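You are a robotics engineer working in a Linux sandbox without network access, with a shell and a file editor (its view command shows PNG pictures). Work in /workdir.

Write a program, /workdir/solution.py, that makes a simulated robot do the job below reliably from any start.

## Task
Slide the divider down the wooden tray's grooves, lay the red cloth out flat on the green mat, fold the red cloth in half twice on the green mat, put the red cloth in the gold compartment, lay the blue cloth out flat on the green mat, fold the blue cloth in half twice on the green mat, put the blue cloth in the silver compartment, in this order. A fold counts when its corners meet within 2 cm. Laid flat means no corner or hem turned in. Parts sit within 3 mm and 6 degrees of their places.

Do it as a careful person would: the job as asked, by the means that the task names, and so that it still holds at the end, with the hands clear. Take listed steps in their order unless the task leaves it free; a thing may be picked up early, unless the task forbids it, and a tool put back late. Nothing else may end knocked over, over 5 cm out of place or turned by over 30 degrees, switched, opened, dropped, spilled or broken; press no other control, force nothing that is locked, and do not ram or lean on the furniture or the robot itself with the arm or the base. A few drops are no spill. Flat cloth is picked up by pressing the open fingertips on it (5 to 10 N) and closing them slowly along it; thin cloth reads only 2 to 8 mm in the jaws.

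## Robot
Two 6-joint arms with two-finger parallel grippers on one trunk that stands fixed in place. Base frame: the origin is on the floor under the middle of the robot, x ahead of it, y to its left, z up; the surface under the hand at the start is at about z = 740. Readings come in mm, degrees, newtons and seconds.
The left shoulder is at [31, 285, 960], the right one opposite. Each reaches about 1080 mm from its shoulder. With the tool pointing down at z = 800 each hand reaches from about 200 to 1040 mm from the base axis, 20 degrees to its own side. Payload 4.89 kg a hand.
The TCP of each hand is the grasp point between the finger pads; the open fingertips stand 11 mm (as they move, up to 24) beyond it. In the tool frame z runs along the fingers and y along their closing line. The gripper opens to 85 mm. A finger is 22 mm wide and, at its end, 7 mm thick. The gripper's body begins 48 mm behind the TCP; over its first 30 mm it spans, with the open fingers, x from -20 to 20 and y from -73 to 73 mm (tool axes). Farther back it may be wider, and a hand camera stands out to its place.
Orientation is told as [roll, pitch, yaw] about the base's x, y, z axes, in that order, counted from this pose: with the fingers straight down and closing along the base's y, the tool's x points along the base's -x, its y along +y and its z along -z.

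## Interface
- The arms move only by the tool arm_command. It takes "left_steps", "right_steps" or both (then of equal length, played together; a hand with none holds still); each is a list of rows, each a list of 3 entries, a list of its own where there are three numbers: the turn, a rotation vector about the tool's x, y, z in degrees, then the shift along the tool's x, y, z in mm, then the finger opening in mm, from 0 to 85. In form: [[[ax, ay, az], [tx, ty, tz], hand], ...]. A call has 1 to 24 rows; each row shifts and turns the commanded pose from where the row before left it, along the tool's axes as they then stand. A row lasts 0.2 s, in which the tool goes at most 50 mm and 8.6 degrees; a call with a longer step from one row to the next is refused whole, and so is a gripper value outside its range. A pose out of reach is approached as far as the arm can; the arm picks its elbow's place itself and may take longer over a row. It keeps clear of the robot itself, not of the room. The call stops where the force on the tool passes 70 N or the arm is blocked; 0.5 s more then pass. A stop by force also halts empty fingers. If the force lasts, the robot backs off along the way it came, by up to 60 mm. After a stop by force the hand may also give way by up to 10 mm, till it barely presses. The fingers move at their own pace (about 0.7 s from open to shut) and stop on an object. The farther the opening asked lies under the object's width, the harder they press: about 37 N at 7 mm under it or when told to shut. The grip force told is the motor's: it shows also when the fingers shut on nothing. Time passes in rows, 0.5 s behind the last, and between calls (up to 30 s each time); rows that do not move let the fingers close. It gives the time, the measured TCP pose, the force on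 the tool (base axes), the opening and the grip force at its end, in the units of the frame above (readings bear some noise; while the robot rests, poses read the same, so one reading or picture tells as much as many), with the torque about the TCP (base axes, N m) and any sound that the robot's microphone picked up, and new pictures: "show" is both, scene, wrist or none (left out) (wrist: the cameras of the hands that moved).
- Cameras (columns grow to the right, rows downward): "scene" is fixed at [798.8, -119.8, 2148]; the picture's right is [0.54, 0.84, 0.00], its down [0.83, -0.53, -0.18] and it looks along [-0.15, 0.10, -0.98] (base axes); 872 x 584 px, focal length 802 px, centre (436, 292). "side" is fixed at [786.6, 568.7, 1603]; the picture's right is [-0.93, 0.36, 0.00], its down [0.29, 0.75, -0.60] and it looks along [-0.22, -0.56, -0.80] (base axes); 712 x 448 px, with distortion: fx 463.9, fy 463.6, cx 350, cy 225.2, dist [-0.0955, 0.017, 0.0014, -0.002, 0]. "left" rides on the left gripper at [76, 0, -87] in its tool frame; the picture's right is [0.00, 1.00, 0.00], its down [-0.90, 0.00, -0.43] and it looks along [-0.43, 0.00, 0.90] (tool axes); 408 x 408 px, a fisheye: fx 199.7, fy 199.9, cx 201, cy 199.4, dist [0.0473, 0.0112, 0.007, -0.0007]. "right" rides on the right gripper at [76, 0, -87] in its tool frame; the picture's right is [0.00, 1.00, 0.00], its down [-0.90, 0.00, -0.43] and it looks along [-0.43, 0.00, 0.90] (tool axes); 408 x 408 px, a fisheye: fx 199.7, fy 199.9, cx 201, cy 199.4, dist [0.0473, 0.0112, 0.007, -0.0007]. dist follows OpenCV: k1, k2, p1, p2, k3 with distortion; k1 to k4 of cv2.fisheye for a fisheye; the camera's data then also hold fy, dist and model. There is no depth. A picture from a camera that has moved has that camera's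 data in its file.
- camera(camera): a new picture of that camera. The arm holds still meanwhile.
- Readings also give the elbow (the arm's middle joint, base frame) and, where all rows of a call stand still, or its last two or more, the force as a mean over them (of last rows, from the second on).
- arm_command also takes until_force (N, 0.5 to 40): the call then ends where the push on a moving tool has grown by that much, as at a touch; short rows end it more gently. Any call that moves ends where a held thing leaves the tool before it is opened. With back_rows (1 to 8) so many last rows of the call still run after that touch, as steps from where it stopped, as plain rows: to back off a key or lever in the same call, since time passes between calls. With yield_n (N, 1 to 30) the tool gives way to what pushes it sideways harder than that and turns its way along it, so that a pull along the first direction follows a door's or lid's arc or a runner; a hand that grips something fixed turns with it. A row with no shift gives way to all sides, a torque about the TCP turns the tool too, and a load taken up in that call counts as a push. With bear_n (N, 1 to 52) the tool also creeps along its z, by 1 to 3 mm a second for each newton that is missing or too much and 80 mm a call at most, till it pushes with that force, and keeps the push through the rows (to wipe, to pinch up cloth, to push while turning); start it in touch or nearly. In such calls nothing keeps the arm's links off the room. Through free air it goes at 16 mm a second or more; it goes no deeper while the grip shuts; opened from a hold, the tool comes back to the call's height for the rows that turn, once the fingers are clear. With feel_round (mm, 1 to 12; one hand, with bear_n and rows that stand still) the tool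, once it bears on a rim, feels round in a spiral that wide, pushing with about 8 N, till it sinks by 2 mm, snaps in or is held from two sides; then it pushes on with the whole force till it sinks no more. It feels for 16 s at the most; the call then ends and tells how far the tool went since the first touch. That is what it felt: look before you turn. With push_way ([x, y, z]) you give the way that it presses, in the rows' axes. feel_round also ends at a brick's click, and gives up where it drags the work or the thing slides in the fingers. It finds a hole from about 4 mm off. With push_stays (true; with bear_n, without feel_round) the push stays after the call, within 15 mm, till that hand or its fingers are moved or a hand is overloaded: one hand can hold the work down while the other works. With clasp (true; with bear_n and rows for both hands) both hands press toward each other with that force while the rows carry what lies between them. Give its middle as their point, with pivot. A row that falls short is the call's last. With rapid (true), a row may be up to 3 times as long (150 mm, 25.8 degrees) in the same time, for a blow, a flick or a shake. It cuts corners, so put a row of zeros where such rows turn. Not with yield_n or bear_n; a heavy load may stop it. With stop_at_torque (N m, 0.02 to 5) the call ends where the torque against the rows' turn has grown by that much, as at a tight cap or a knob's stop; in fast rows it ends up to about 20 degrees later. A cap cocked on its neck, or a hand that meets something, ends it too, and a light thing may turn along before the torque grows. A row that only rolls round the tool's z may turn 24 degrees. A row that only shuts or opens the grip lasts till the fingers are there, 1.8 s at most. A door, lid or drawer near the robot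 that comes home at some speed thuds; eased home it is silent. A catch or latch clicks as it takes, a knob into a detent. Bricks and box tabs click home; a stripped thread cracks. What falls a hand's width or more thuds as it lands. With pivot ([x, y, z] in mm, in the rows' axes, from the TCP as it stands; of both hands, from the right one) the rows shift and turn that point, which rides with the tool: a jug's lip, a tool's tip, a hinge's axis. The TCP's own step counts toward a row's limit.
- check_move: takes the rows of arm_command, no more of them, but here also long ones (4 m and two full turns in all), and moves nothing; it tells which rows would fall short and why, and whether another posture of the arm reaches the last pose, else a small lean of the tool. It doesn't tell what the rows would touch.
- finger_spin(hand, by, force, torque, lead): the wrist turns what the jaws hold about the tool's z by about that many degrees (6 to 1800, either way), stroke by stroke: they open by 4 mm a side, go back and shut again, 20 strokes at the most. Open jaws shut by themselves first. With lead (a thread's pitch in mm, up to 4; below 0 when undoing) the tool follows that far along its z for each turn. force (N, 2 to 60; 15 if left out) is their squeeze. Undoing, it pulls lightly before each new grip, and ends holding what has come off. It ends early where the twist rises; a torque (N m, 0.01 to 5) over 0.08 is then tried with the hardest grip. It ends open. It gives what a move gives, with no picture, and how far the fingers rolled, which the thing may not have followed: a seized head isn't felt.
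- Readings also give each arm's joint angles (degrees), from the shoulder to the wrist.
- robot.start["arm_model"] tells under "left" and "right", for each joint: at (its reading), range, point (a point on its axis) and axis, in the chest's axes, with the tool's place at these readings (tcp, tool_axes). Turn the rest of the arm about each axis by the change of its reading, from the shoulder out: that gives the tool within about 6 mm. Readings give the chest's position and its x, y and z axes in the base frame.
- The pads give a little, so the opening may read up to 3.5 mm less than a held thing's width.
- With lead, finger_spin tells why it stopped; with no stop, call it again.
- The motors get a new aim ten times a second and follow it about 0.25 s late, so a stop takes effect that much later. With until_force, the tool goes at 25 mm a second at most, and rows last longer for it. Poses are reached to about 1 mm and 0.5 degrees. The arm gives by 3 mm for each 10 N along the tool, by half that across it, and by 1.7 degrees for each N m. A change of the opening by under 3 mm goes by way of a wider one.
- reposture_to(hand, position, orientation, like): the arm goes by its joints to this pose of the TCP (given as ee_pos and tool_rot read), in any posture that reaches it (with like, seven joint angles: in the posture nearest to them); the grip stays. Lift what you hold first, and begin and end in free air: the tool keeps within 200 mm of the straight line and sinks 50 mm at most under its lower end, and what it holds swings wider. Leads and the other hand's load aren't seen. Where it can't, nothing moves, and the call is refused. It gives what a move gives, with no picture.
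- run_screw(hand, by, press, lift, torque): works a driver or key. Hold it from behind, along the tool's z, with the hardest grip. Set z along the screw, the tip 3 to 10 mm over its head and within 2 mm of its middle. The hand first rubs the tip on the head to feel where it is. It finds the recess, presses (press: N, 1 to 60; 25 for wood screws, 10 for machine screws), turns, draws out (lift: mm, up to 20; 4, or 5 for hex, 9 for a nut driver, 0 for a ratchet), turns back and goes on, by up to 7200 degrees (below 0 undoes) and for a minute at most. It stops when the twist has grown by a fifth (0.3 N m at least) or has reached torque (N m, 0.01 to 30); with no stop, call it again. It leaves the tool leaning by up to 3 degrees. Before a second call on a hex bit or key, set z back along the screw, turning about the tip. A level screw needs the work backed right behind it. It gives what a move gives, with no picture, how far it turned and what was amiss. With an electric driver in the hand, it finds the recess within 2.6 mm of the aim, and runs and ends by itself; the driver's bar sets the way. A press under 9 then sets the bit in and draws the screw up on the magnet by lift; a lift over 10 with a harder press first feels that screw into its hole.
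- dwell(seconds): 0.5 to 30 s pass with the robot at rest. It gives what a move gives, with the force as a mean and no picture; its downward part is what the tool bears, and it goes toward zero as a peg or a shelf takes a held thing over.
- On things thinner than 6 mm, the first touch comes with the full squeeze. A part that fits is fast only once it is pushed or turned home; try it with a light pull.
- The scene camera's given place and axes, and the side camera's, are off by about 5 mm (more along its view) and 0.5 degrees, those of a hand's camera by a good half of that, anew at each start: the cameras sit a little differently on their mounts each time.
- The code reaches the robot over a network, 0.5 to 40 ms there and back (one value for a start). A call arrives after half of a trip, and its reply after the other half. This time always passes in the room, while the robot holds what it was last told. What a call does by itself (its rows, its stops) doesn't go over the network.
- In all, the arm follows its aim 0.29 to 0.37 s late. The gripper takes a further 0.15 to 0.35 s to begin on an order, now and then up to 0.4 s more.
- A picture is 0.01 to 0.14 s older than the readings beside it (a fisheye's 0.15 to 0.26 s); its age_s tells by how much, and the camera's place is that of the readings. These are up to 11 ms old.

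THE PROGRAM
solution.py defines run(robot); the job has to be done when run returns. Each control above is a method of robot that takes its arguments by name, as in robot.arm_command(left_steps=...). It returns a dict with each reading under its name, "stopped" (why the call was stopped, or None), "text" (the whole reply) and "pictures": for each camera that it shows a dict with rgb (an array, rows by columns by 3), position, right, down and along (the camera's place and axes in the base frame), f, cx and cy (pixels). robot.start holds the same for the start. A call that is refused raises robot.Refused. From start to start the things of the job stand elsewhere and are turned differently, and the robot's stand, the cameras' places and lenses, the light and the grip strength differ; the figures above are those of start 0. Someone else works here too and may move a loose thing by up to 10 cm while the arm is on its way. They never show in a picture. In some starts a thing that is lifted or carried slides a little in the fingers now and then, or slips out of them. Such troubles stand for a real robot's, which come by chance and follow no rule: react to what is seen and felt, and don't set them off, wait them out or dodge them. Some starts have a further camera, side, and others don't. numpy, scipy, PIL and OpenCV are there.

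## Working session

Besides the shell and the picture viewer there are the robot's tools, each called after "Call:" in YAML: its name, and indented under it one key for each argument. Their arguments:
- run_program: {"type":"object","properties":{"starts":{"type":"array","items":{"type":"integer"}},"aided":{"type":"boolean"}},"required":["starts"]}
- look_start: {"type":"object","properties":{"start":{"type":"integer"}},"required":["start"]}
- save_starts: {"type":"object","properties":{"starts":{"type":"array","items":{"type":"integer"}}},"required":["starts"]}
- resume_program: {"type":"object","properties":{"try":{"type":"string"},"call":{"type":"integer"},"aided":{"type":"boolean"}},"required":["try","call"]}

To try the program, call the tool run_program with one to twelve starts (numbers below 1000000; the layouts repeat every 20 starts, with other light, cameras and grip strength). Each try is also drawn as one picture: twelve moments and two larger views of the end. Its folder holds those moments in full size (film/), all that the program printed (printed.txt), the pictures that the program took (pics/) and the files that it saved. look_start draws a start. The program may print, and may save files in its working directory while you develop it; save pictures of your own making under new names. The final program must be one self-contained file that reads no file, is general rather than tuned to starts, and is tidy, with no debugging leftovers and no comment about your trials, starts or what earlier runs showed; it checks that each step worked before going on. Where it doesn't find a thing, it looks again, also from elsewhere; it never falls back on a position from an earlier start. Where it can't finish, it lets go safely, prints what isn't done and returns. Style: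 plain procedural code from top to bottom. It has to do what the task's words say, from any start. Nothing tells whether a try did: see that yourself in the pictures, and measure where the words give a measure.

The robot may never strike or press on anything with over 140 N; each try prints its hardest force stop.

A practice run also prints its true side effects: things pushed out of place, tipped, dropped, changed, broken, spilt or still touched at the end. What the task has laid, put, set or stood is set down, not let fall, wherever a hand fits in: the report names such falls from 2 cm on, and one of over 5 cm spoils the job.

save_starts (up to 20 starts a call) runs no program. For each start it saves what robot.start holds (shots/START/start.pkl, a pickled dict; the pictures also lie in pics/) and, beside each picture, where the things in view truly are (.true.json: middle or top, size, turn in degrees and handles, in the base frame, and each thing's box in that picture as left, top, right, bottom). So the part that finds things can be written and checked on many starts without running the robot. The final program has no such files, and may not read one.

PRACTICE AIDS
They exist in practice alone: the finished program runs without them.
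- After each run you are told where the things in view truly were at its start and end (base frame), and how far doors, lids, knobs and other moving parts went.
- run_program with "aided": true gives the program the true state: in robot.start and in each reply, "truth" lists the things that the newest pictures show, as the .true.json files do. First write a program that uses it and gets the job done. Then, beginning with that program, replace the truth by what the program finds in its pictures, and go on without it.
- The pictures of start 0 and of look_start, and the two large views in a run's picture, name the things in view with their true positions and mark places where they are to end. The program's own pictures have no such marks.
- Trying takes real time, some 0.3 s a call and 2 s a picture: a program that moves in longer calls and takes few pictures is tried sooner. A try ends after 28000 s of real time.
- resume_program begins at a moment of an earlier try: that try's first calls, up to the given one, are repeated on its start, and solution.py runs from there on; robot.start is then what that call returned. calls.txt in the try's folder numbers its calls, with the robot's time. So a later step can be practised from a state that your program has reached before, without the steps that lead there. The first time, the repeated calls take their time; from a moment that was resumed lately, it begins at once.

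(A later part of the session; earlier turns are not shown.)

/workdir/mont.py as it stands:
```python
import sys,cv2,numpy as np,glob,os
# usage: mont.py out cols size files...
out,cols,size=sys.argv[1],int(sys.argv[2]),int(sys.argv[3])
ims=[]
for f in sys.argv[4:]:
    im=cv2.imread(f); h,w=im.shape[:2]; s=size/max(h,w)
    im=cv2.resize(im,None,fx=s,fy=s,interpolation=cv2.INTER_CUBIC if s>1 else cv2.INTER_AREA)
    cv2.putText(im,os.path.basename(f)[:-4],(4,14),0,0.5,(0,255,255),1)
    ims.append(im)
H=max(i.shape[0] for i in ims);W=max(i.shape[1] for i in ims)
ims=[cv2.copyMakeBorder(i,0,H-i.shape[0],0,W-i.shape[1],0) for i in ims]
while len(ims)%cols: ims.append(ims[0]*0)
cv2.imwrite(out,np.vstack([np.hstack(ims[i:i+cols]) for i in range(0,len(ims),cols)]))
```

Call:
run_program:
  starts: [0,1,2,3]
  aided: true

```text
start 0: the program ran to its end; ended at 25 s after 11 calls; force stops 0; side effects: none; picture: runs/003_start0/film.png
truly, at the start (base frame, mm): dark divider middle [853.0, 51.0, 767.0], turned -119.0 degrees; red cloth middle [553.0, -291.0, 758.0]; green mat top [614.0, 15.0, 741.0], turned -90.0 degrees; gold compartment top [527.0, 330.0, 745.0], turned -90.0 degrees; blue cloth middle [728.0, -291.0, 757.0]; silver compartment top [701.0, 330.0, 745.0], turned -90.0 degrees; wooden cloth tray middle [614.0, 330.0, 760.0], turned -90.0 degrees; scrap tray middle [649.0, -510.0, 751.0], turned -90.0 degrees; knurled filter nut middle [639.0, -660.0, 847.0], turned -90.0 degrees; filter cover middle [639.0, -660.0, 802.0], turned -90.0 degrees; clogged cartridge middle [534.0, -560.0, 763.0], turned -90.0 degrees; purple case middle [589.0, 495.0, 753.0], turned -97.0 degrees; white case middle [679.0, 490.0, 753.0],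 turned -85.0 degrees; filter leaflet middle [948.0, -660.0, 873.0], turned -90.0 degrees; slotted block middle [853.0, 51.0, 747.0], turned -119.0 degrees
truly, at the end (base frame, mm): dark divider middle [853.0, 51.0, 767.0], turned -119.0 degrees; red cloth middle [620.0, -18.0, 750.0]; green mat top [614.0, 15.0, 741.0], turned -90.0 degrees; gold compartment top [527.0, 330.0, 745.0], turned -90.0 degrees; blue cloth middle [728.0, -291.0, 757.0]; silver compartment top [701.0, 330.0, 745.0], turned -90.0 degrees; purple case middle [589.0, 495.0, 753.0], turned -97.0 degrees; white case middle [679.0, 490.0, 753.0], turned -85.0 degrees; slotted block middle [853.0, 51.0, 747.0], turned -119.0 degrees; wooden cloth tray middle [614.0, 330.0, 760.0], turned -90.0 degrees; mailer right side middle [582.0, 580.0, 741.0], turned to 0.0 degrees (shut 90.0, open 0.0); mailer right back ear middle [657.0, 580.0, 741.0], turned to 0.0 degrees (shut 90.0, open 0.0); mailer right front ear middle [506.0, 580.0, 741.0], turned to 0.0 degrees (shut 90.0, open 0.0); mailer right lid wing middle [730.0, 590.0, 741.0], turned to 0.0 degrees (shut 90.0, open 0.0); mailer middle [582.0, 695.0, 741.0], turned -90.0 degrees; mailer back wall middle [658.0, 695.0, 741.0], turned to -0.0 degrees (shut 90.0, open 0.0)
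truly, parts that move: mailer right side turns from 90 (shut) to 0 (open) degrees: 0 at the start, 0 to 0 on the way, 0 at the end; mailer right back ear turns from 90 (shut) to 0 (open) degrees: 0 at the start, 0 to 0 on the way, 0 at the end; mailer right front ear turns from 90 (shut) to 0 (open) degrees: 0 at the start, 0 to 0 on the way, 0 at the end; mailer right lid wing turns from 90 (shut) to 0 (open) degrees: 0 at the start, 0 to 0 on the way, 0 at the end; mailer back wall turns from 90 (shut) to 0 (open) degrees: -0 at the start, -0 to -0 on the way, -0 at the end
exp 0 wall 1797877326.1829946
move 13 rows; clock 3.4 real 5.7 stopped None ('left', [619.3, 329.5, 1000.3], [0.0, -55.2, -89.8], [-0.3, 0.4, -0.3], 85.0, 0.0) ('right', [500.3, -282.6, 900.4], [-0.1, -0.3, -8.8], [0.7, 0.1, -0.8], 35.5, 0.0)
move 2 rows; clock 4.5 real 1.1 stopped None ('right', [499.8, -282.0, 829.8], [0.1, 0.3, -8.8], [0.3, 0.5, 0.2], 35.5, 0.0)
move 3 rows; clock 5.8 real 3.0 stopped None ('right', [498.9, -282.5, 766.7], [0.1, 0.3, -8.8], [-0.6, -0.6, 0.2], 35.5, 0.0)
move 7 rows; clock 9.1 real 15.8 stopped None ('right', [498.9, -282.9, 765.4], [0.0, -0.1, -8.9], [-0.5, 0.2, 9.4], 1.5, 36.6)
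move 18 rows; clock 13.3 real 18.0 stopped None ('right', [619.3, -0.4, 1147.7], [0.2, 0.3, 0.1], [0.3, -0.3, 0.4], 1.5, 36.8)
TRUTH red cloth [[595.0, 49.0, 833.0], [666.0, -29.0, 887.0], [720.0, 27.0, 947.0], [628.0, 73.0, 862.0]] top 1135.0 sides [ 50. 118.  98. 133.] diag [171. 112.]
move 5 rows; clock 15.1 real 6.1 stopped None ('right', [620.1, -0.3, 1147.8], [-0.3, 0.0, 89.8], [0.2, 0.6, 0.0], 1.5, 36.8)
TRUTH red cloth [[583.0, 47.0, 888.0], [591.0, -44.0, 825.0], [674.0, -33.0, 884.0], [661.0, 65.0, 931.0]] top 1135.0 sides [ 91. 111. 102. 109.] diag [121. 167.]
move 20 rows; clock 19.8 real 22.2 stopped None ('left', [620.1, 449.9, 1050.3], [0.2, 0.2, -90.2], [0.1, -0.1, 0.5], 85.0, 0.0) ('right', [621.2, -172.4, 785.6], [0.0, 0.1, 90.1], [0.6, 0.1, -0.6], 1.5, 36.6)
TRUTH red cloth [[546.0, 76.0, 753.0], [624.0, -187.0, 751.0], [750.0, 2.0, 753.0], [601.0, 106.0, 750.0]] top 773.0 sides [ 63. 274. 227. 182.] diag [217. 294.]
move 1 rows; clock 21.1 real 3.7 stopped None ('right', [621.2, -172.5, 785.6], [0.0, 0.2, 90.1], [0.1, 0.5, 0.1], 30.6, 0.0)
move 15 rows; clock 24.8 real 6.5 stopped None ('right', [619.9, -28.9, 950.4], [0.0, -0.1, -0.1], [-0.4, 0.0, 1.0], 85.0, 0.0)
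TRUTH red cloth [[546.0, 77.0, 753.0], [627.0, -185.0, 743.0], [750.0, 2.0, 753.0], [601.0, 106.0, 750.0]] top 774.0 sides [ 62. 274. 224. 182.] diag [217. 292.]
wall 1797877411.1290271

start 1: the program ran to its end; ended at 25 s after 11 calls; force stops 0; side effects: none; picture: runs/003_start1/film.png
truly, at the start (base frame, mm): dark divider middle [840.0, 78.0, 767.0], turned -72.0 degrees; red cloth middle [553.0, -291.0, 758.0]; green mat top [614.0, 15.0, 741.0], turned -90.0 degrees; gold compartment top [527.0, 330.0, 745.0], turned -90.0 degrees; blue cloth middle [729.0, -291.0, 757.0]; silver compartment top [701.0, 330.0, 745.0], turned -90.0 degrees; scrap tray middle [649.0, -510.0, 751.0], turned -90.0 degrees; wooden cloth tray middle [614.0, 330.0, 760.0], turned -90.0 degrees; clogged cartridge middle [534.0, -560.0, 763.0], turned -90.0 degrees; knurled filter nut middle [639.0, -660.0, 847.0], turned -90.0 degrees; filter cover middle [639.0, -660.0, 802.0], turned -90.0 degrees; purple case middle [589.0, 495.0, 753.0], turned -97.0 degrees; slotted block middle [840.0, 78.0, 747.0], turned -72.0 degrees
truly, at the end (base frame, mm): dark divider middle [840.0, 78.0, 767.0], turned -72.0 degrees; red cloth middle [553.0, -291.0, 758.0]; green mat top [614.0, 15.0, 741.0], turned -90.0 degrees; gold compartment top [527.0, 330.0, 745.0], turned -90.0 degrees; blue cloth middle [621.0, -32.0, 747.0]; silver compartment top [701.0, 330.0, 745.0], turned -90.0 degrees; purple case middle [589.0, 495.0, 753.0], turned -97.0 degrees; white case middle [679.0, 490.0, 753.0], turned -85.0 degrees; slotted block middle [840.0, 78.0, 747.0], turned -72.0 degrees; wooden cloth tray middle [614.0, 330.0, 760.0], turned -90.0 degrees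; mailer right back ear middle [657.0, 580.0, 741.0], turned to 0.0 degrees (shut 90.0, open 0.0); mailer right side middle [582.0, 580.0, 741.0], turned to 0.0 degrees (shut 90.0, open 0.0); mailer right front ear middle [506.0, 580.0, 741.0], turned to 0.0 degrees (shut 90.0, open 0.0); mailer right lid wing middle [730.0, 590.0, 741.0], turned to 0.0 degrees (shut 90.0, open 0.0); mailer back wall middle [657.0, 695.0, 741.0], turned to -0.0 degrees (shut 90.0, open 0.0); mailer middle [582.0, 695.0, 741.0], turned -90.0 degrees
truly, parts that move: mailer right side turns from 90 (shut) to 0 (open) degrees: 0 at the start, 0 to 0 on the way, 0 at the end; mailer right back ear turns from 90 (shut) to 0 (open) degrees: 0 at the start, 0 to 0 on the way, 0 at the end; mailer right front ear turns from 90 (shut) to 0 (open) degrees: 0 at the start, 0 to 0 on the way, 0 at the end; mailer right lid wing turns from 90 (shut) to 0 (open) degrees: 0 at the start, 0 to 0 on the way, 0 at the end; mailer back wall turns from 90 (shut) to 0 (open) degrees: -0 at the start, -0 to -0 on the way, -0 at the end
exp 1 wall 1797877326.5169382
move 13 rows; clock 3.3 real 5.4 stopped None ('left', [618.4, 330.4, 1000.5], [0.2, -55.3, -90.2], [0.0, -0.2, -0.4], 85.3, 0.0) ('right', [674.2, -332.3, 900.0], [-0.1, 0.2, 36.3], [0.3, 0.1, 0.3], 35.6, 0.1)
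move 2 rows; clock 4.3 real 1.0 stopped None ('right', [672.4, -330.2, 829.5], [0.1, -0.3, 35.8], [0.6, -0.3, 0.3], 35.6, 0.1)
move 3 rows; clock 5.5 real 3.1 stopped None ('right', [676.2, -331.3, 767.2], [0.1, 0.3, 36.3], [-0.4, -0.2, 1.3], 35.6, 0.0)
move 7 rows; clock 9.3 real 24.2 stopped None ('right', [677.1, -331.0, 766.1], [0.0, -0.2, 36.3], [-1.3, 0.7, 6.3], 2.6, 14.3)
move 19 rows; clock 13.7 real 18.8 stopped None ('right', [621.3, -0.5, 1144.9], [-0.2, 0.2, -0.1], [-0.1, -0.2, 0.1], 1.6, 13.4)
TRUTH blue cloth [[571.0, -2.0, 984.0], [685.0, -31.0, 918.0], [678.0, 50.0, 844.0], [575.0, 53.0, 889.0]] top 1132.0 sides [110. 135. 110. 112.] diag [184. 141.]
move 5 rows; clock 15.4 real 5.0 stopped None ('right', [621.5, 0.3, 1145.3], [-0.1, 0.3, 90.0], [-0.3, -0.1, 0.1], 1.6, 13.4)
TRUTH blue cloth [[585.0, 67.0, 831.0], [586.0, -53.0, 1110.0], [653.0, -39.0, 922.0], [643.0, 75.0, 921.0]] top 1132.0 sides [107. 304. 200. 114.] diag [155. 235.]
move 20 rows; clock 20.0 real 20.2 stopped None ('left', [621.4, 452.3, 1051.5], [-0.1, 0.0, -89.9], [0.6, -0.2, -0.2], 85.3, 0.1) ('right', [618.0, -165.0, 786.0], [0.0, -0.3, 89.9], [-0.5, -0.6, -0.2], 1.6, 12.7)
TRUTH blue cloth [[574.0, 79.0, 747.0], [559.0, -183.0, 761.0], [618.0, -179.0, 773.0], [658.0, 131.0, 743.0]] top 773.0 sides [ 99. 263.  60. 314.] diag [263. 330.]
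move 1 rows; clock 21.5 real 2.8 stopped None ('right', [618.0, -164.9, 786.0], [0.0, -0.3, 89.9], [-1.2, 0.1, -0.1], 29.7, 0.1)
move 15 rows; clock 25.3 real 4.9 stopped None ('right', [621.1, -33.9, 949.0], [-0.2, 0.2, -0.1], [0.4, -0.4, 0.6], 85.2, 0.0)
TRUTH blue cloth [[559.0, -187.0, 742.0], [618.0, -187.0, 758.0], [658.0, 131.0, 743.0], [574.0, 79.0, 747.0]] top 765.0 sides [266.  61. 321.  99.] diag [333. 270.]
wall 1797877414.4448924

start 2: the program ran to its end; ended at 27 s after 13 calls; force stops 0; side effects: none; picture: runs/003_start2/film.png
truly, at the start (base frame, mm): dark divider middle [830.0, 71.0, 767.0], turned -85.0 degrees; red cloth middle [553.0, -291.0, 758.0]; green mat top [614.0, 15.0, 741.0], turned -90.0 degrees; gold compartment top [527.0, 330.0, 745.0], turned -90.0 degrees; blue cloth middle [728.0, -291.0, 757.0]; silver compartment top [701.0, 330.0, 745.0], turned -90.0 degrees; wooden cloth tray middle [614.0, 330.0, 760.0], turned -90.0 degrees; scrap tray middle [649.0, -510.0, 751.0], turned -90.0 degrees; clogged cartridge middle [534.0, -560.0, 763.0], turned -90.0 degrees; knurled filter nut middle [639.0, -660.0, 847.0], turned -90.0 degrees; filter cover middle [639.0, -660.0, 802.0], turned -90.0 degrees; purple case middle [589.0, 495.0, 753.0], turned -97.0 degrees
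truly, at the end (base frame, mm): dark divider middle [830.0, 71.0, 767.0], turned -85.0 degrees; red cloth middle [615.0, -6.0, 750.0]; green mat top [614.0, 15.0, 741.0], turned -90.0 degrees; gold compartment top [527.0, 330.0, 745.0], turned -90.0 degrees; blue cloth middle [728.0, -291.0, 757.0]; silver compartment top [701.0, 330.0, 745.0], turned -90.0 degrees; purple case middle [589.0, 495.0, 753.0], turned -97.0 degrees; white case middle [679.0, 490.0, 753.0], turned -85.0 degrees; slotted block middle [830.0, 71.0, 747.0], turned -85.0 degrees; wooden cloth tray middle [614.0, 330.0, 760.0], turned -90.0 degrees; mailer right back ear middle [657.0, 580.0, 741.0], turned to 0.0 degrees (shut 90.0, open 0.0); mailer right side middle [582.0, 580.0, 741.0], turned to 0.0 degrees (shut 90.0, open 0.0); mailer right front ear middle [506.0, 580.0, 741.0], turned to 0.0 degrees (shut 90.0, open 0.0); mailer right lid wing middle [730.0, 590.0, 741.0], turned to 0.0 degrees (shut 90.0, open 0.0); mailer back wall middle [658.0, 695.0, 741.0], turned to -0.0 degrees (shut 90.0, open 0.0); mailer middle [582.0, 695.0, 741.0], turned -90.0 degrees
truly, parts that move: mailer right side turns from 90 (shut) to 0 (open) degrees: 0 at the start, 0 to 0 on the way, 0 at the end; mailer right back ear turns from 90 (shut) to 0 (open) degrees: 0 at the start, 0 to 0 on the way, 0 at the end; mailer right front ear turns from 90 (shut) to 0 (open) degrees: 0 at the start, 0 to 0 on the way, 0 at the end; mailer right lid wing turns from 90 (shut) to 0 (open) degrees: 0 at the start, 0 to 0 on the way, 0 at the end; mailer back wall turns from 90 (shut) to 0 (open) degrees: -0 at the start, -0 to -0 on the way, -0 at the end
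exp 2 wall 1797877326.207841
move 13 rows; clock 3.3 real 5.2 stopped None ('left', [619.4, 329.2, 999.9], [0.4, -55.1, -90.2], [0.8, -0.4, 0.8], 85.0, 0.2) ('right', [499.6, -282.6, 899.8], [0.2, -0.1, -8.6], [-0.3, -0.1, 1.0], 35.4, 0.2)
move 2 rows; clock 4.4 real 1.0 stopped None ('right', [500.1, -282.5, 829.1], [-0.2, 0.3, -9.1], [-0.3, 0.9, 0.2], 35.4, 0.0)
move 3 rows; clock 5.6 real 2.9 stopped None ('right', [498.8, -283.1, 767.5], [0.2, 0.0, -8.6], [0.8, 0.1, -0.9], 35.4, 0.0)
move 7 rows; clock 8.8 real 16.2 stopped None ('right', [499.5, -283.1, 765.3], [-0.3, -0.4, -8.7], [0.0, 0.5, 7.3], 1.5, 20.4)
move 18 rows; clock 13.1 real 17.4 stopped None ('right', [619.4, -3.9, 1149.7], [0.5, 0.2, -0.3], [-0.2, -0.1, -0.7], 1.5, 20.4)
TRUTH red cloth [[603.0, 3.0, 1119.0], [686.0, -32.0, 875.0], [700.0, 83.0, 822.0], [650.0, 116.0, 913.0]] top 1137.0 sides [240. 260. 127. 109.] diag [323. 157.]
move 7 rows; clock 15.1 real 6.7 stopped None ('right', [618.8, -6.2, 1149.4], [0.4, 0.1, 0.1], [0.2, 0.6, -0.4], 1.5, 20.9)
TRUTH red cloth [[580.0, 40.0, 930.0], [601.0, -23.0, 889.0], [677.0, -48.0, 875.0], [650.0, 102.0, 888.0]] top 1137.0 sides [103.  78.  81. 153.] diag [142. 134.]
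move 5 rows; clock 16.8 real 5.8 stopped None ('right', [620.1, -3.7, 1149.3], [0.0, 0.1, 89.7], [0.8, 0.2, 0.1], 1.5, 21.0)
TRUTH red cloth [[551.0, -37.0, 889.0], [636.0, -44.0, 927.0], [676.0, 12.0, 891.0], [648.0, 89.0, 879.0]] top 1136.0 sides [159.  93.  78.  83.] diag [134. 142.]
move 20 rows; clock 21.4 real 20.0 stopped None ('left', [620.5, 451.2, 1049.3], [0.0, -0.4, -90.0], [0.5, -0.2, 0.8], 85.0, 0.1) ('right', [621.1, -167.9, 784.4], [-0.1, 0.0, 90.1], [0.9, -1.0, -0.5], 1.5, 19.6)
TRUTH red cloth [[521.0, 66.0, 753.0], [626.0, -184.0, 752.0], [653.0, -144.0, 750.0], [597.0, 169.0, 742.0]] top 774.0 sides [128. 271.  48. 318.] diag [248. 354.]
move 1 rows; clock 22.9 real 2.9 stopped None ('right', [620.4, -167.2, 784.3], [-0.1, 0.0, 90.0], [0.8, 0.1, 0.0], 29.6, 0.0)
move 15 rows; clock 26.7 real 5.5 stopped None ('right', [620.1, -32.1, 951.9], [-0.3, 0.2, 0.3], [0.0, 0.2, 0.0], 84.8, 0.0)
TRUTH red cloth [[521.0, 66.0, 752.0], [630.0, -186.0, 742.0], [651.0, -153.0, 743.0], [597.0, 169.0, 742.0]] top 773.0 sides [128. 275.  39. 326.] diag [255. 357.]
wall 1797877413.4905663

start 3: the program ran to its end; ended at 27 s after 13 calls; force stops 0; side effects: none; picture: runs/003_start3/film.png
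truly, at the start (base frame, mm): dark divider middle [841.0, 115.0, 767.0], turned -69.0 degrees; red cloth middle [553.0, -291.0, 758.0]; green mat top [614.0, 15.0, 741.0], turned -90.0 degrees; gold compartment top [527.0, 330.0, 745.0], turned -90.0 degrees; blue cloth middle [729.0, -291.0, 757.0]; silver compartment top [701.0, 330.0, 745.0], turned -90.0 degrees; wooden cloth tray middle [614.0, 330.0, 760.0], turned -90.0 degrees; scrap tray middle [649.0, -510.0, 751.0], turned -90.0 degrees; slotted block middle [841.0, 115.0, 747.0], turned -69.0 degrees; white case middle [679.0, 490.0, 753.0], turned -85.0 degrees; clogged cartridge middle [534.0, -560.0, 763.0], turned -90.0 degrees; purple case middle [589.0, 495.0, 753.0], turned -97.0 degrees; knurled filter nut middle [639.0, -660.0, 847.0], turned -90.0 degrees; filter cover middle [639.0, -660.0, 802.0], turned -90.0 degrees; mailer right back ear middle [657.0, 580.0, 741.0], turned to 0.0 degrees (shut 90.0, open 0.0); mailer right lid wing middle [730.0, 590.0, 741.0], turned to 0.0 degrees (shut 90.0, open 0.0)
truly, at the end (base frame, mm): dark divider middle [841.0, 115.0, 767.0], turned -69.0 degrees; red cloth middle [553.0, -291.0, 758.0]; green mat top [614.0, 15.0, 741.0], turned -90.0 degrees; gold compartment top [527.0, 330.0, 745.0], turned -90.0 degrees; blue cloth middle [634.0, -46.0, 747.0]; silver compartment top [701.0, 330.0, 745.0], turned -90.0 degrees; purple case middle [589.0, 495.0, 753.0], turned -97.0 degrees; white case middle [679.0, 490.0, 753.0], turned -85.0 degrees; wooden cloth tray middle [614.0, 330.0, 760.0], turned -90.0 degrees; slotted block middle [841.0, 115.0, 747.0], turned -69.0 degrees; mailer right side middle [582.0, 580.0, 741.0], turned to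 0.0 degrees (shut 90.0, open 0.0); mailer right back ear middle [657.0, 580.0, 741.0], turned to 0.0 degrees (shut 90.0, open 0.0); mailer right front ear middle [506.0, 580.0, 741.0], turned to 0.0 degrees (shut 90.0, open 0.0); mailer right lid wing middle [730.0, 590.0, 741.0], turned to 0.0 degrees (shut 90.0, open 0.0); mailer middle [582.0, 695.0, 741.0], turned -90.0 degrees; mailer back wall middle [657.0, 695.0, 741.0], turned to -0.0 degrees (shut 90.0, open 0.0)
truly, parts that move: mailer right back ear turns from 90 (shut) to 0 (open) degrees: 0 at the start, 0 to 0 on the way, 0 at the end; mailer right lid wing turns from 90 (shut) to 0 (open) degrees: 0 at the start, 0 to 0 on the way, 0 at the end; mailer right side turns from 90 (shut) to 0 (open) degrees: 0 at the start, 0 to 0 on the way, 0 at the end; mailer right front ear turns from 90 (shut) to 0 (open) degrees: 0 at the start, 0 to 0 on the way, 0 at the end; mailer back wall turns from 90 (shut) to 0 (open) degrees: -0 at the start, -0 to -0 on the way, -0 at the end
exp 3 wall 1797877329.7577212
move 13 rows; clock 3.4 real 5.7 stopped None ('left', [619.4, 329.1, 999.9], [0.5, -55.2, -90.0], [-0.1, 0.2, -0.3], 85.4, 0.1) ('right', [674.0, -330.3, 900.4], [0.2, -0.1, 36.1], [0.1, -0.3, 0.4], 34.8, 0.0)
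move 2 rows; clock 4.4 real 1.1 stopped None ('right', [669.6, -331.5, 828.7], [-0.3, 0.0, 36.1], [-0.4, 0.1, -0.2], 34.8, 0.0)
move 3 rows; clock 5.7 real 3.4 stopped None ('right', [675.2, -333.4, 767.4], [0.3, 0.1, 36.1], [0.4, -0.2, -0.3], 34.8, 0.2)
move 7 rows; clock 8.3 real 15.4 stopped None ('right', [675.5, -333.9, 765.7], [-0.2, -0.2, 36.0], [0.3, -1.2, 5.2], 1.6, 39.9)
move 19 rows; clock 12.8 real 21.5 stopped None ('right', [619.0, -2.0, 1149.8], [0.0, 0.8, 0.2], [0.5, -0.6, -0.7], 1.6, 40.1)
TRUTH blue cloth [[574.0, 15.0, 1128.0], [661.0, -60.0, 933.0], [691.0, 39.0, 905.0], [616.0, 66.0, 893.0]] top 1137.0 sides [244. 226. 107.  81.] diag [253. 140.]
move 7 rows; clock 15.0 real 8.0 stopped None ('right', [619.2, 1.9, 1144.9], [0.1, 0.7, 0.3], [0.2, 0.6, 0.0], 1.6, 40.3)
TRUTH blue cloth [[619.0, -46.0, 958.0], [675.0, -64.0, 923.0], [696.0, 29.0, 899.0], [600.0, 44.0, 942.0]] top 1132.0 sides [ 93.  68.  98. 106.] diag [123. 133.]
move 5 rows; clock 16.7 real 6.3 stopped None ('right', [620.6, 0.4, 1147.3], [-0.4, 0.0, 89.7], [-0.3, 0.1, 0.6], 1.6, 39.7)
TRUTH blue cloth [[569.0, 3.0, 929.0], [630.0, -63.0, 1108.0], [682.0, 48.0, 933.0], [610.0, 89.0, 903.0]] top 1135.0 sides [ 99. 200. 214.  88.] diag [122. 256.]
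move 20 rows; clock 21.4 real 22.1 stopped None ('left', [620.1, 449.6, 1049.9], [0.0, 0.1, -90.2], [-0.5, -0.1, -0.2], 85.4, 0.0) ('right', [618.5, -171.3, 786.9], [0.0, 0.2, 90.0], [-0.1, 0.4, 0.4], 1.6, 39.2)
TRUTH blue cloth [[552.0, 46.0, 748.0], [577.0, -208.0, 746.0], [619.0, -195.0, 769.0], [662.0, 113.0, 744.0]] top 775.0 sides [129. 255.  50. 312.] diag [251. 332.]
move 1 rows; clock 22.9 real 4.3 stopped None ('right', [618.5, -171.3, 786.8], [0.0, 0.2, 90.0], [-0.3, -0.4, -0.3], 29.4, 0.1)
move 15 rows; clock 26.5 real 7.0 stopped None ('right', [621.3, -29.3, 950.6], [-0.2, 0.3, 0.0], [0.9, 0.6, -0.3], 84.7, 0.1)
TRUTH blue cloth [[552.0, 46.0, 748.0], [576.0, -207.0, 741.0], [632.0, -195.0, 756.0], [662.0, 113.0, 744.0]] top 773.0 sides [129. 254.  59. 310.] diag [254. 331.]
wall 1797877428.3675134
```

```bash
cd /workdir/runs; ls; grep -h -E "wall|TRUTH" 00[3-6]*/printed.txt
```

```text
002_start0
003_start0
003_start1
003_start2
003_start3
exp 0 wall 1797877326.1829946
TRUTH red cloth [[595.0, 49.0, 833.0], [666.0, -29.0, 887.0], [720.0, 27.0, 947.0], [628.0, 73.0, 862.0]] top 1135.0 sides [ 50. 118.  98. 133.] diag [171. 112.]
TRUTH red cloth [[583.0, 47.0, 888.0], [591.0, -44.0, 825.0], [674.0, -33.0, 884.0], [661.0, 65.0, 931.0]] top 1135.0 sides [ 91. 111. 102. 109.] diag [121. 167.]
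TRUTH red cloth [[546.0, 76.0, 753.0], [624.0, -187.0, 751.0], [750.0, 2.0, 753.0], [601.0, 106.0, 750.0]] top 773.0 sides [ 63. 274. 227. 182.] diag [217. 294.]
TRUTH red cloth [[546.0, 77.0, 753.0], [627.0, -185.0, 743.0], [750.0, 2.0, 753.0], [601.0, 106.0, 750.0]] top 774.0 sides [ 62. 274. 224. 182.] diag [217. 292.]
wall 1797877411.1290271
exp 1 wall 1797877326.5169382
TRUTH blue cloth [[571.0, -2.0, 984.0], [685.0, -31.0, 918.0], [678.0, 50.0, 844.0], [575.0, 53.0, 889.0]] top 1132.0 sides [110. 135. 110. 112.] diag [184. 141.]
TRUTH blue cloth [[585.0, 67.0, 831.0], [586.0, -53.0, 1110.0], [653.0, -39.0, 922.0], [643.0, 75.0, 921.0]] top 1132.0 sides [107. 304. 200. 114.] diag [155. 235.]
TRUTH blue cloth [[574.0, 79.0, 747.0], [559.0, -183.0, 761.0], [618.0, -179.0, 773.0], [658.0, 131.0, 743.0]] top 773.0 sides [ 99. 263.  60. 314.] diag [263. 330.]
TRUTH blue cloth [[559.0, -187.0, 742.0], [618.0, -187.0, 758.0], [658.0, 131.0, 743.0], [574.0, 79.0, 747.0]] top 765.0 sides [266.  61. 321.  99.] diag [333. 270.]
wall 1797877414.4448924
exp 2 wall 1797877326.207841
TRUTH red cloth [[603.0, 3.0, 1119.0], [686.0, -32.0, 875.0], [700.0, 83.0, 822.0], [650.0, 116.0, 913.0]] top 1137.0 sides [240. 260. 127. 109.] diag [323. 157.]
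TRUTH red cloth [[580.0, 40.0, 930.0], [601.0, -23.0, 889.0], [677.0, -48.0, 875.0], [650.0, 102.0, 888.0]] top 1137.0 sides [103.  78.  81. 153.] diag [142. 134.]
TRUTH red cloth [[551.0, -37.0, 889.0], [636.0, -44.0, 927.0], [676.0, 12.0, 891.0], [648.0, 89.0, 879.0]] top 1136.0 sides [159.  93.  78.  83.] diag [134. 142.]
TRUTH red cloth [[521.0, 66.0, 753.0], [626.0, -184.0, 752.0], [653.0, -144.0, 750.0], [597.0, 169.0, 742.0]] top 774.0 sides [128. 271.  48. 318.] diag [248. 354.]
TRUTH red cloth [[521.0, 66.0, 752.0], [630.0, -186.0, 742.0], [651.0, -153.0, 743.0], [597.0, 169.0, 742.0]] top 773.0 sides [128. 275.  39. 326.] diag [255. 357.]
wall 1797877413.4905663
exp 3 wall 1797877329.7577212
TRUTH blue cloth [[574.0, 15.0, 1128.0], [661.0, -60.0, 933.0], [691.0, 39.0, 905.0], [616.0, 66.0, 893.0]] top 1137.0 sides [244. 226. 107.  81.] diag [253. 140.]
TRUTH blue cloth [[619.0, -46.0, 958.0], [675.0, -64.0, 923.0], [696.0, 29.0, 899.0], [600.0, 44.0, 942.0]] top 1132.0 sides [ 93.  68.  98. 106.] diag [123. 133.]
TRUTH blue cloth [[569.0, 3.0, 929.0], [630.0, -63.0, 1108.0], [682.0, 48.0, 933.0], [610.0, 89.0, 903.0]] top 1135.0 sides [ 99. 200. 214.  88.] diag [122. 256.]
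TRUTH blue cloth [[552.0, 46.0, 748.0], [577.0, -208.0, 746.0], [619.0, -195.0, 769.0], [662.0, 113.0, 744.0]] top 775.0 sides [129. 255.  50. 312.] diag [251. 332.]
TRUTH blue cloth [[552.0, 46.0, 748.0], [576.0, -207.0, 741.0], [632.0, -195.0, 756.0], [662.0, 113.0, 744.0]] top 773.0 sides [129. 254.  59. 310.] diag [254. 331.]
wall 1797877428.3675134
```

```bash
cd /workdir/runs; ls 003_start0/pics/*.png 003_start2/pics/*.png | xargs -n1 basename | tr '\n' ' '; f=""; for s in 0 1 2 3; do l=($(ls 003_start$s/pics/*_left.png)); r=($(ls 003_start$s/pics/*_right.png)); n=${#l[@]}; f="$f ${r[2]} ${l[$((n-3))]} ${l[$((n-2))]} ${r[-1]}"; done; python3 ../mont.py ../pics/a.png 4 408 $f
```

```text
000_left.png 000_right.png 000_scene.png 000_side.png 001_left.png 001_right.png 005_right.png 006_right.png 008_left.png 010_left.png 011_left.png 011_right.png 011_scene.png 013_right.png 013_scene.png 000_left.png 000_right.png 000_scene.png 000_side.png 001_left.png 001_right.png 005_right.png 006_right.png 008_left.png 010_left.png 012_left.png 013_left.png 013_right.png 013_scene.png 015_right.png 015_scene.png 
```

View /workdir/pics/a.png

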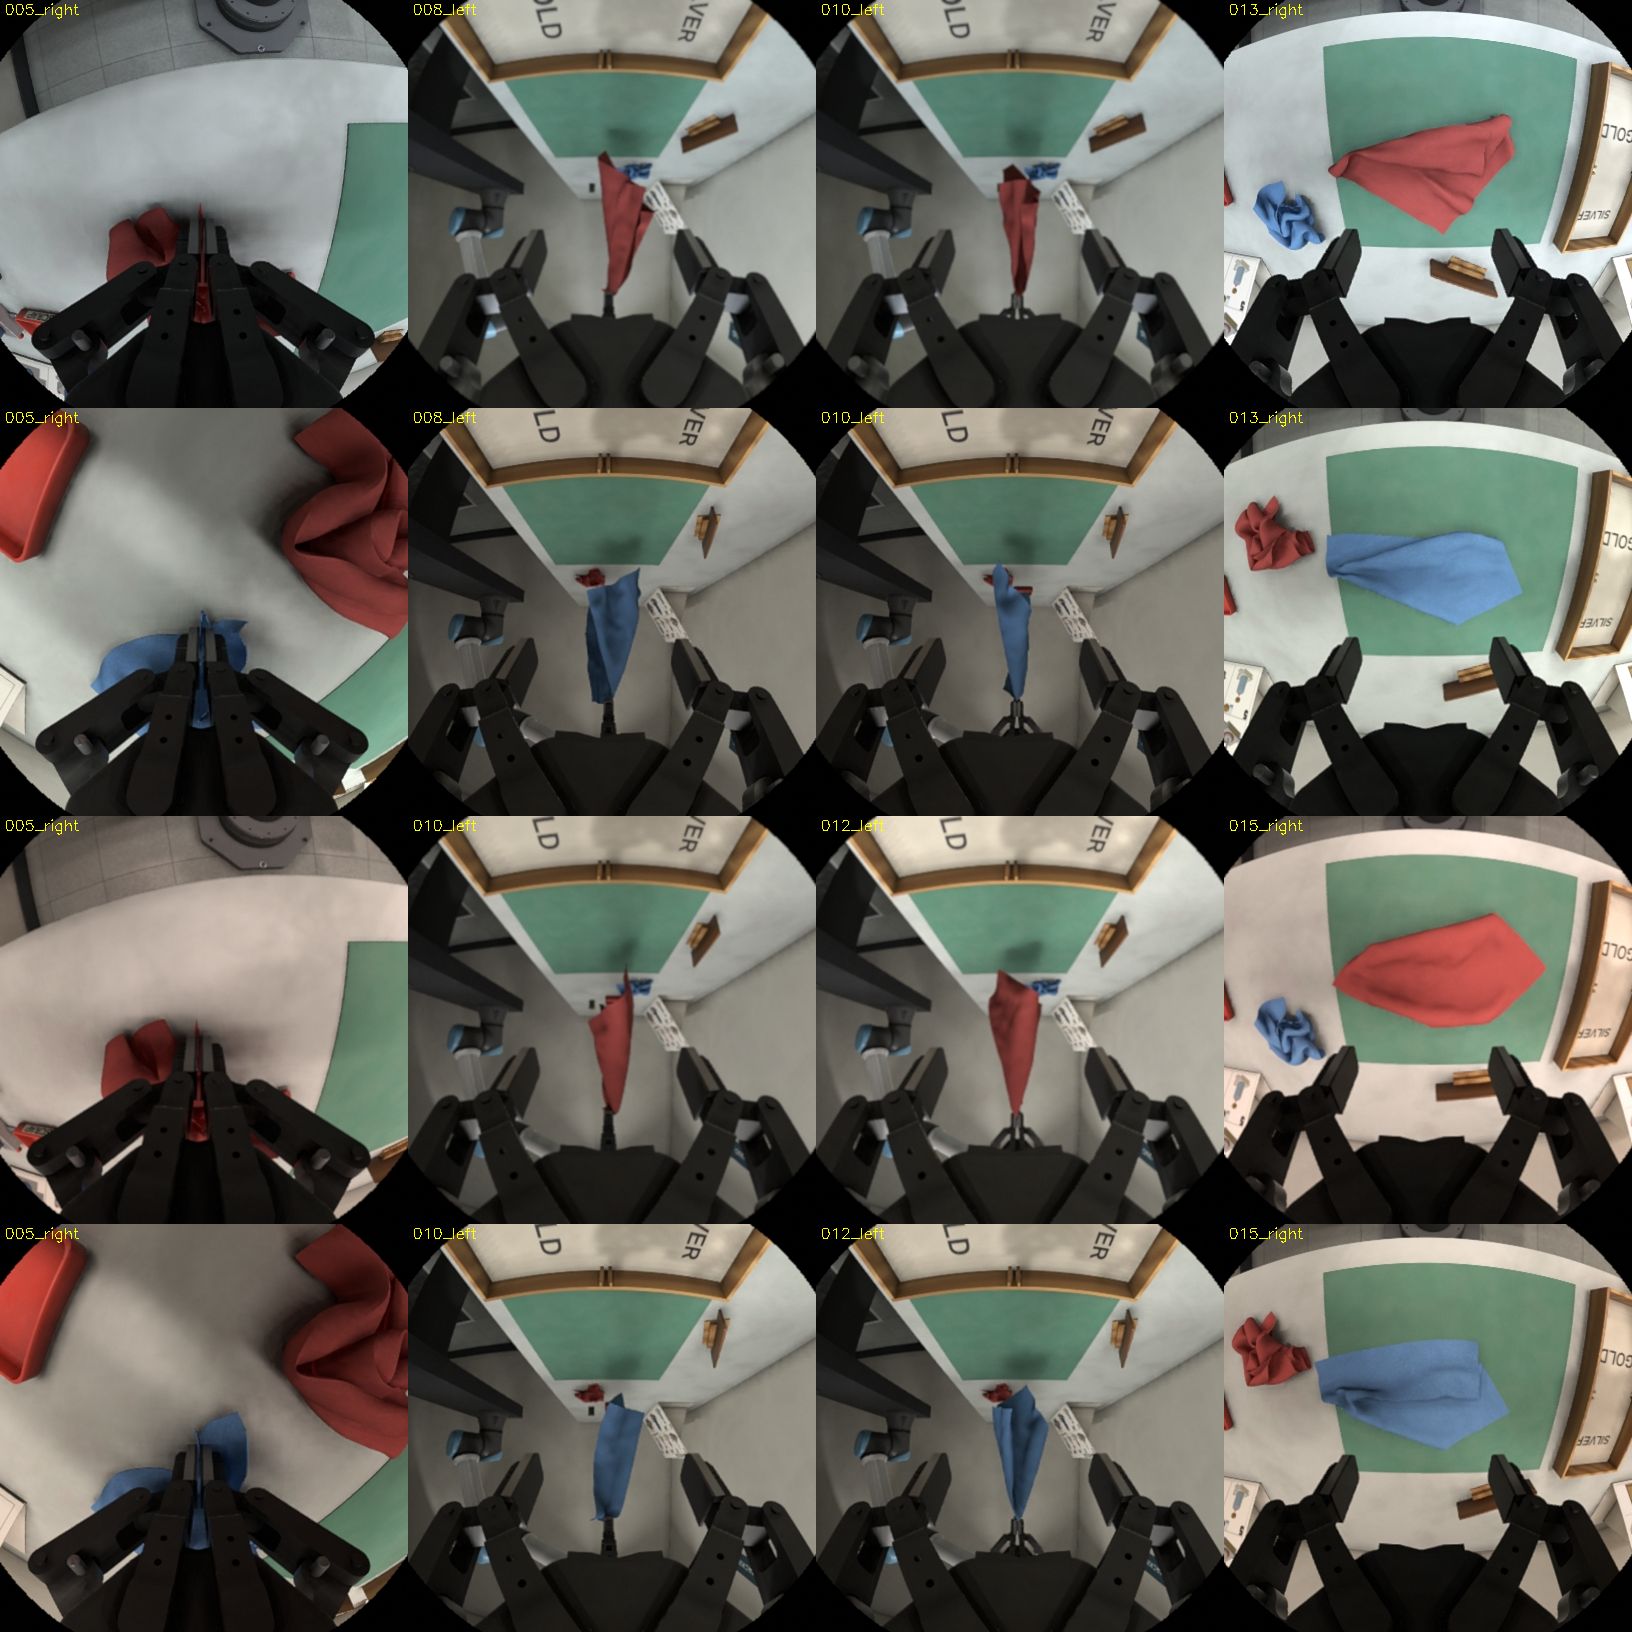

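```bash
cd /workdir/dev && cat > lib1.py <<'E'
import time, pickle, json
import numpy as np, cv2
from scipy.spatial.transform import Rotation as Rot

R0 = np.diag([-1.0, 1.0, -1.0])
S = {}
HANDS = ('left', 'right')
IDS = {(530.2, 182.0): 0, (530.0, 182.6): 1, (558.9, 203.3): 2, (680.9, 247.4): 3, (683.3, 234.6): 4, (526.0, 194.1): 5, (579.3, 181.5): 6, (397.5, 591.0): 7, (559.1, 234.7): 8, (583.7, 130.8): 9, (514.0, 223.3): 10, (542.5, 141.5): 11}
def which(robot):
    p = robot.start['left_ee_pos']
    return IDS[min(IDS, key=lambda k: abs(k[0] - p[0]) + abs(k[1] - p[1]))]

def log(*a):
    with open('log.txt', 'a') as f:
        print('%6.1f' % S['last']['clock'], *[np.round(x, 1).tolist() if isinstance(x, (np.ndarray, float)) else x for x in a], file=f)

def unit(v):
    v = np.array(v, float)
    return v / np.linalg.norm(v)

def frame(z, x):
    z = unit(z)
    x = unit(np.array(x, float) - z * np.dot(x, z))
    return np.column_stack([x, np.cross(z, x), z])

def ang(v):
    return np.degrees(np.arctan2(v[1], v[0]))

def wrap(a, period=360.0, mid=0.0):
    return (a - mid + period / 2) % period - period / 2 + mid

def rot(yaw=0, pitch=0, roll=0):
    return Rot.from_euler('xyz', [roll, pitch, yaw], degrees=True).as_matrix() @ R0

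def note(r):
    if 'left_ee_pos' in r:
        S['last'] = r
    if r.get('truth') is not None:
        S['truth'] = r['truth']
    return r

def measured(h):
    r = S['last']
    a = r[h + '_tool_rot']
    return np.array(r[h + '_ee_pos'], float), rot(a[2], a[1], a[0])

def pose(h):
    return S['aim'][h]

def path_rows(h, way, counts):
    p, R = pose(h)
    rows = []
    for (q, Q, g), n in zip(way, counts):
        q = p if q is None else np.array(q, float)
        Q = R if Q is None else Q
        g = S['grip'][h] if g is None else g
        w = Rot.from_matrix(R.T @ Q).as_rotvec() / n
        d = (q - p) / n
        for i in range(n):
            rows.append([np.degrees(w).tolist(), (R.T @ d).tolist(), float(g)])
            R = R @ Rot.from_rotvec(w).as_matrix()
        p = q
        S['grip'][h] = g
    S['aim'][h] = (p, R)
    return rows

def path_counts(h, way, step, turn):
    p, R = pose(h)
    out = []
    for q, Q, g in way:
        q = p if q is None else np.array(q, float)
        Q = R if Q is None else Q
        a = np.degrees(Rot.from_matrix(R.T @ Q).magnitude())
        out.append(max(1, int(np.ceil(max(np.linalg.norm(q - p) / step, a / turn)))))
        p, R = q, Q
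    return out

def move(left=None, right=None, step=48, turn=8.4, counts=None, show=None, rest=0, **kw):
    ways = {h: list(w) + [(None, None, None)] * rest for h, w in (('left', left), ('right', right)) if w}
    if counts is None:
        counts = np.max([path_counts(h, w, step, turn) for h, w in ways.items()], axis=0)
    else:
        counts = list(counts) + [1] * rest
    rows = {h: path_rows(h, w, counts) for h, w in ways.items()}
    n = int(sum(counts))
    t = time.time()
    for i in range(0, n, 24):
        args = {h + '_steps': r[i:i + 24] for h, r in rows.items()}
        if show and i + 24 >= n:
            args['show'] = show
        r = note(S['robot'].arm_command(**args, **kw))
        if r['stopped']:
            break
    log('move', n, 'rows real %.1f' % (time.time() - t), 'stopped', r['stopped'], *[(h, 'err', np.round(measured(h)[0] - pose(h)[0], 1).tolist(), r[h + '_ee_pos'], r[h + '_tool_rot'], r.get(h + '_mean force', r[h + '_wrist_force']), r[h + '_opening'], r[h+'_gripper_force']) for h in ways])
    if r['stopped'] or 'bear_n' in kw:
        for h in ways:
            p, R = measured(h)
            S['aim'][h] = (p, R if r['stopped'] else pose(h)[1])
    return r

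def snap(cam):
    r = note(S['robot'].camera(camera=cam))
    return r['pictures'][cam]

def truth(name):
    for t in S['truth']:
        if t['name'] == name:
            return t

def begin(robot):
    S['robot'] = robot
    note(robot.start)
    S['aim'] = {h: measured(h) for h in HANDS}
    S['grip'] = {h: min(85.0, max(0.0, robot.start[h + '_opening'])) if robot.start[h + '_gripper_force'] < 5 else 0.0 for h in HANDS}

def project(pic, pts):
    pts = np.asarray(pts, float)
    d = pts - np.asarray(pic['position'])
    x, y, z = d @ np.asarray(pic['right']), d @ np.asarray(pic['down']), d @ np.asarray(pic['along'])
    k = pic.get('dist')
    if pic.get('model') == 'fisheye':
        r = np.maximum(np.hypot(x, y), 1e-9)
        t = np.arctan2(r, z)
        s = t * (1 + k[0] * t**2 + k[1] * t**4 + k[2] * t**6 + k[3] * t**8) / r
        u, v = x * s, y * s
    else:
        u, v = x / z, y / z
        if k is not None:
            r2 = u * u + v * v
            s = 1 + k[0] * r2 + k[1] * r2**2 + k[4] * r2**3
            u, v = u * s + 2 * k[2] * u * v + k[3] * (r2 + 2 * u * u), v * s + k[2] * (r2 + 2 * v * v) + 2 * k[3] * u * v
    return np.stack([pic['cx'] + pic['f'] * u, pic['cy'] + pic.get('fy', pic['f']) * v], -1)

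def top_view(pic, centre, half, z=741.0, res=1.0):
    """Rows run along the base's x, columns along its y."""
    a = np.arange(-half, half + res / 2, res)
    X, Y = np.meshgrid(centre[0] + a, centre[1] + a, indexing='ij')
    uv = project(pic, np.stack([X, Y, np.full_like(X, z)], -1)).astype(np.float32)
    return cv2.remap(pic['rgb'], uv[..., 0], uv[..., 1], cv2.INTER_CUBIC)
E
cat > e3.py <<'E'
def run(robot):
    begin(robot)
    D = {}
    dv = truth('dark divider')
    def shot(key, h):
        r = S['last']
        D[key] = dict(r['pictures'][h], tcp=measured(h), hand=h)
    for i, (p, yaw) in enumerate([([690, 15, 1000], 0), ([614, -60, 930], -80), ([614, 90, 930], 80), ([690, 15, 880], 0)]):
        move(left=[(p, rot(yaw), 85)], right=[([600, -450, 1000], rot(0), 85)], rest=2, show='wrist')
        shot('L%d' % i, 'left')
    c = dv['centre']; yaw = dv['yaw'] + 90
    move(left=[([c[0] + 60, c[1], 860], rot(yaw), 85)], rest=2, show='wrist'); shot('D0', 'left')
    move(left=[([c[0], c[1] + 60, 860], rot(yaw + 90), 85)], rest=2, show='wrist'); shot('D1', 'left')
    move(left=[([614, 400, 860], rot(90), 85)], rest=2, show='wrist'); shot('T0', 'left')
    move(left=[([614, 440, 830], rot(90), 85)], rest=2, show='wrist'); shot('T1', 'left')
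    move(left=[([690, 330, 900], rot(0), 85)], rest=2, show='wrist'); shot('T2', 'left')
    r = robot.check_move(left_steps=[[[0, 0, 0], [0, 0, 1], 85]])
    log(r)
    for i, (p, yaw) in enumerate([([690, 15, 1000], 0), ([614, -60, 930], -80), ([614, 90, 930], 80), ([690, 15, 880], 0)]):
        move(right=[(p, rot(yaw), 85)], left=[([600, 450, 1000], rot(0), 85)], rest=2, show='wrist')
        shot('R%d' % i, 'right')
    log(S['last']['text'])
    pickle.dump(D, open('D.pkl', 'wb'))
E
cat lib1.py e3.py > ../solution.py
```

```text
(no output)
```

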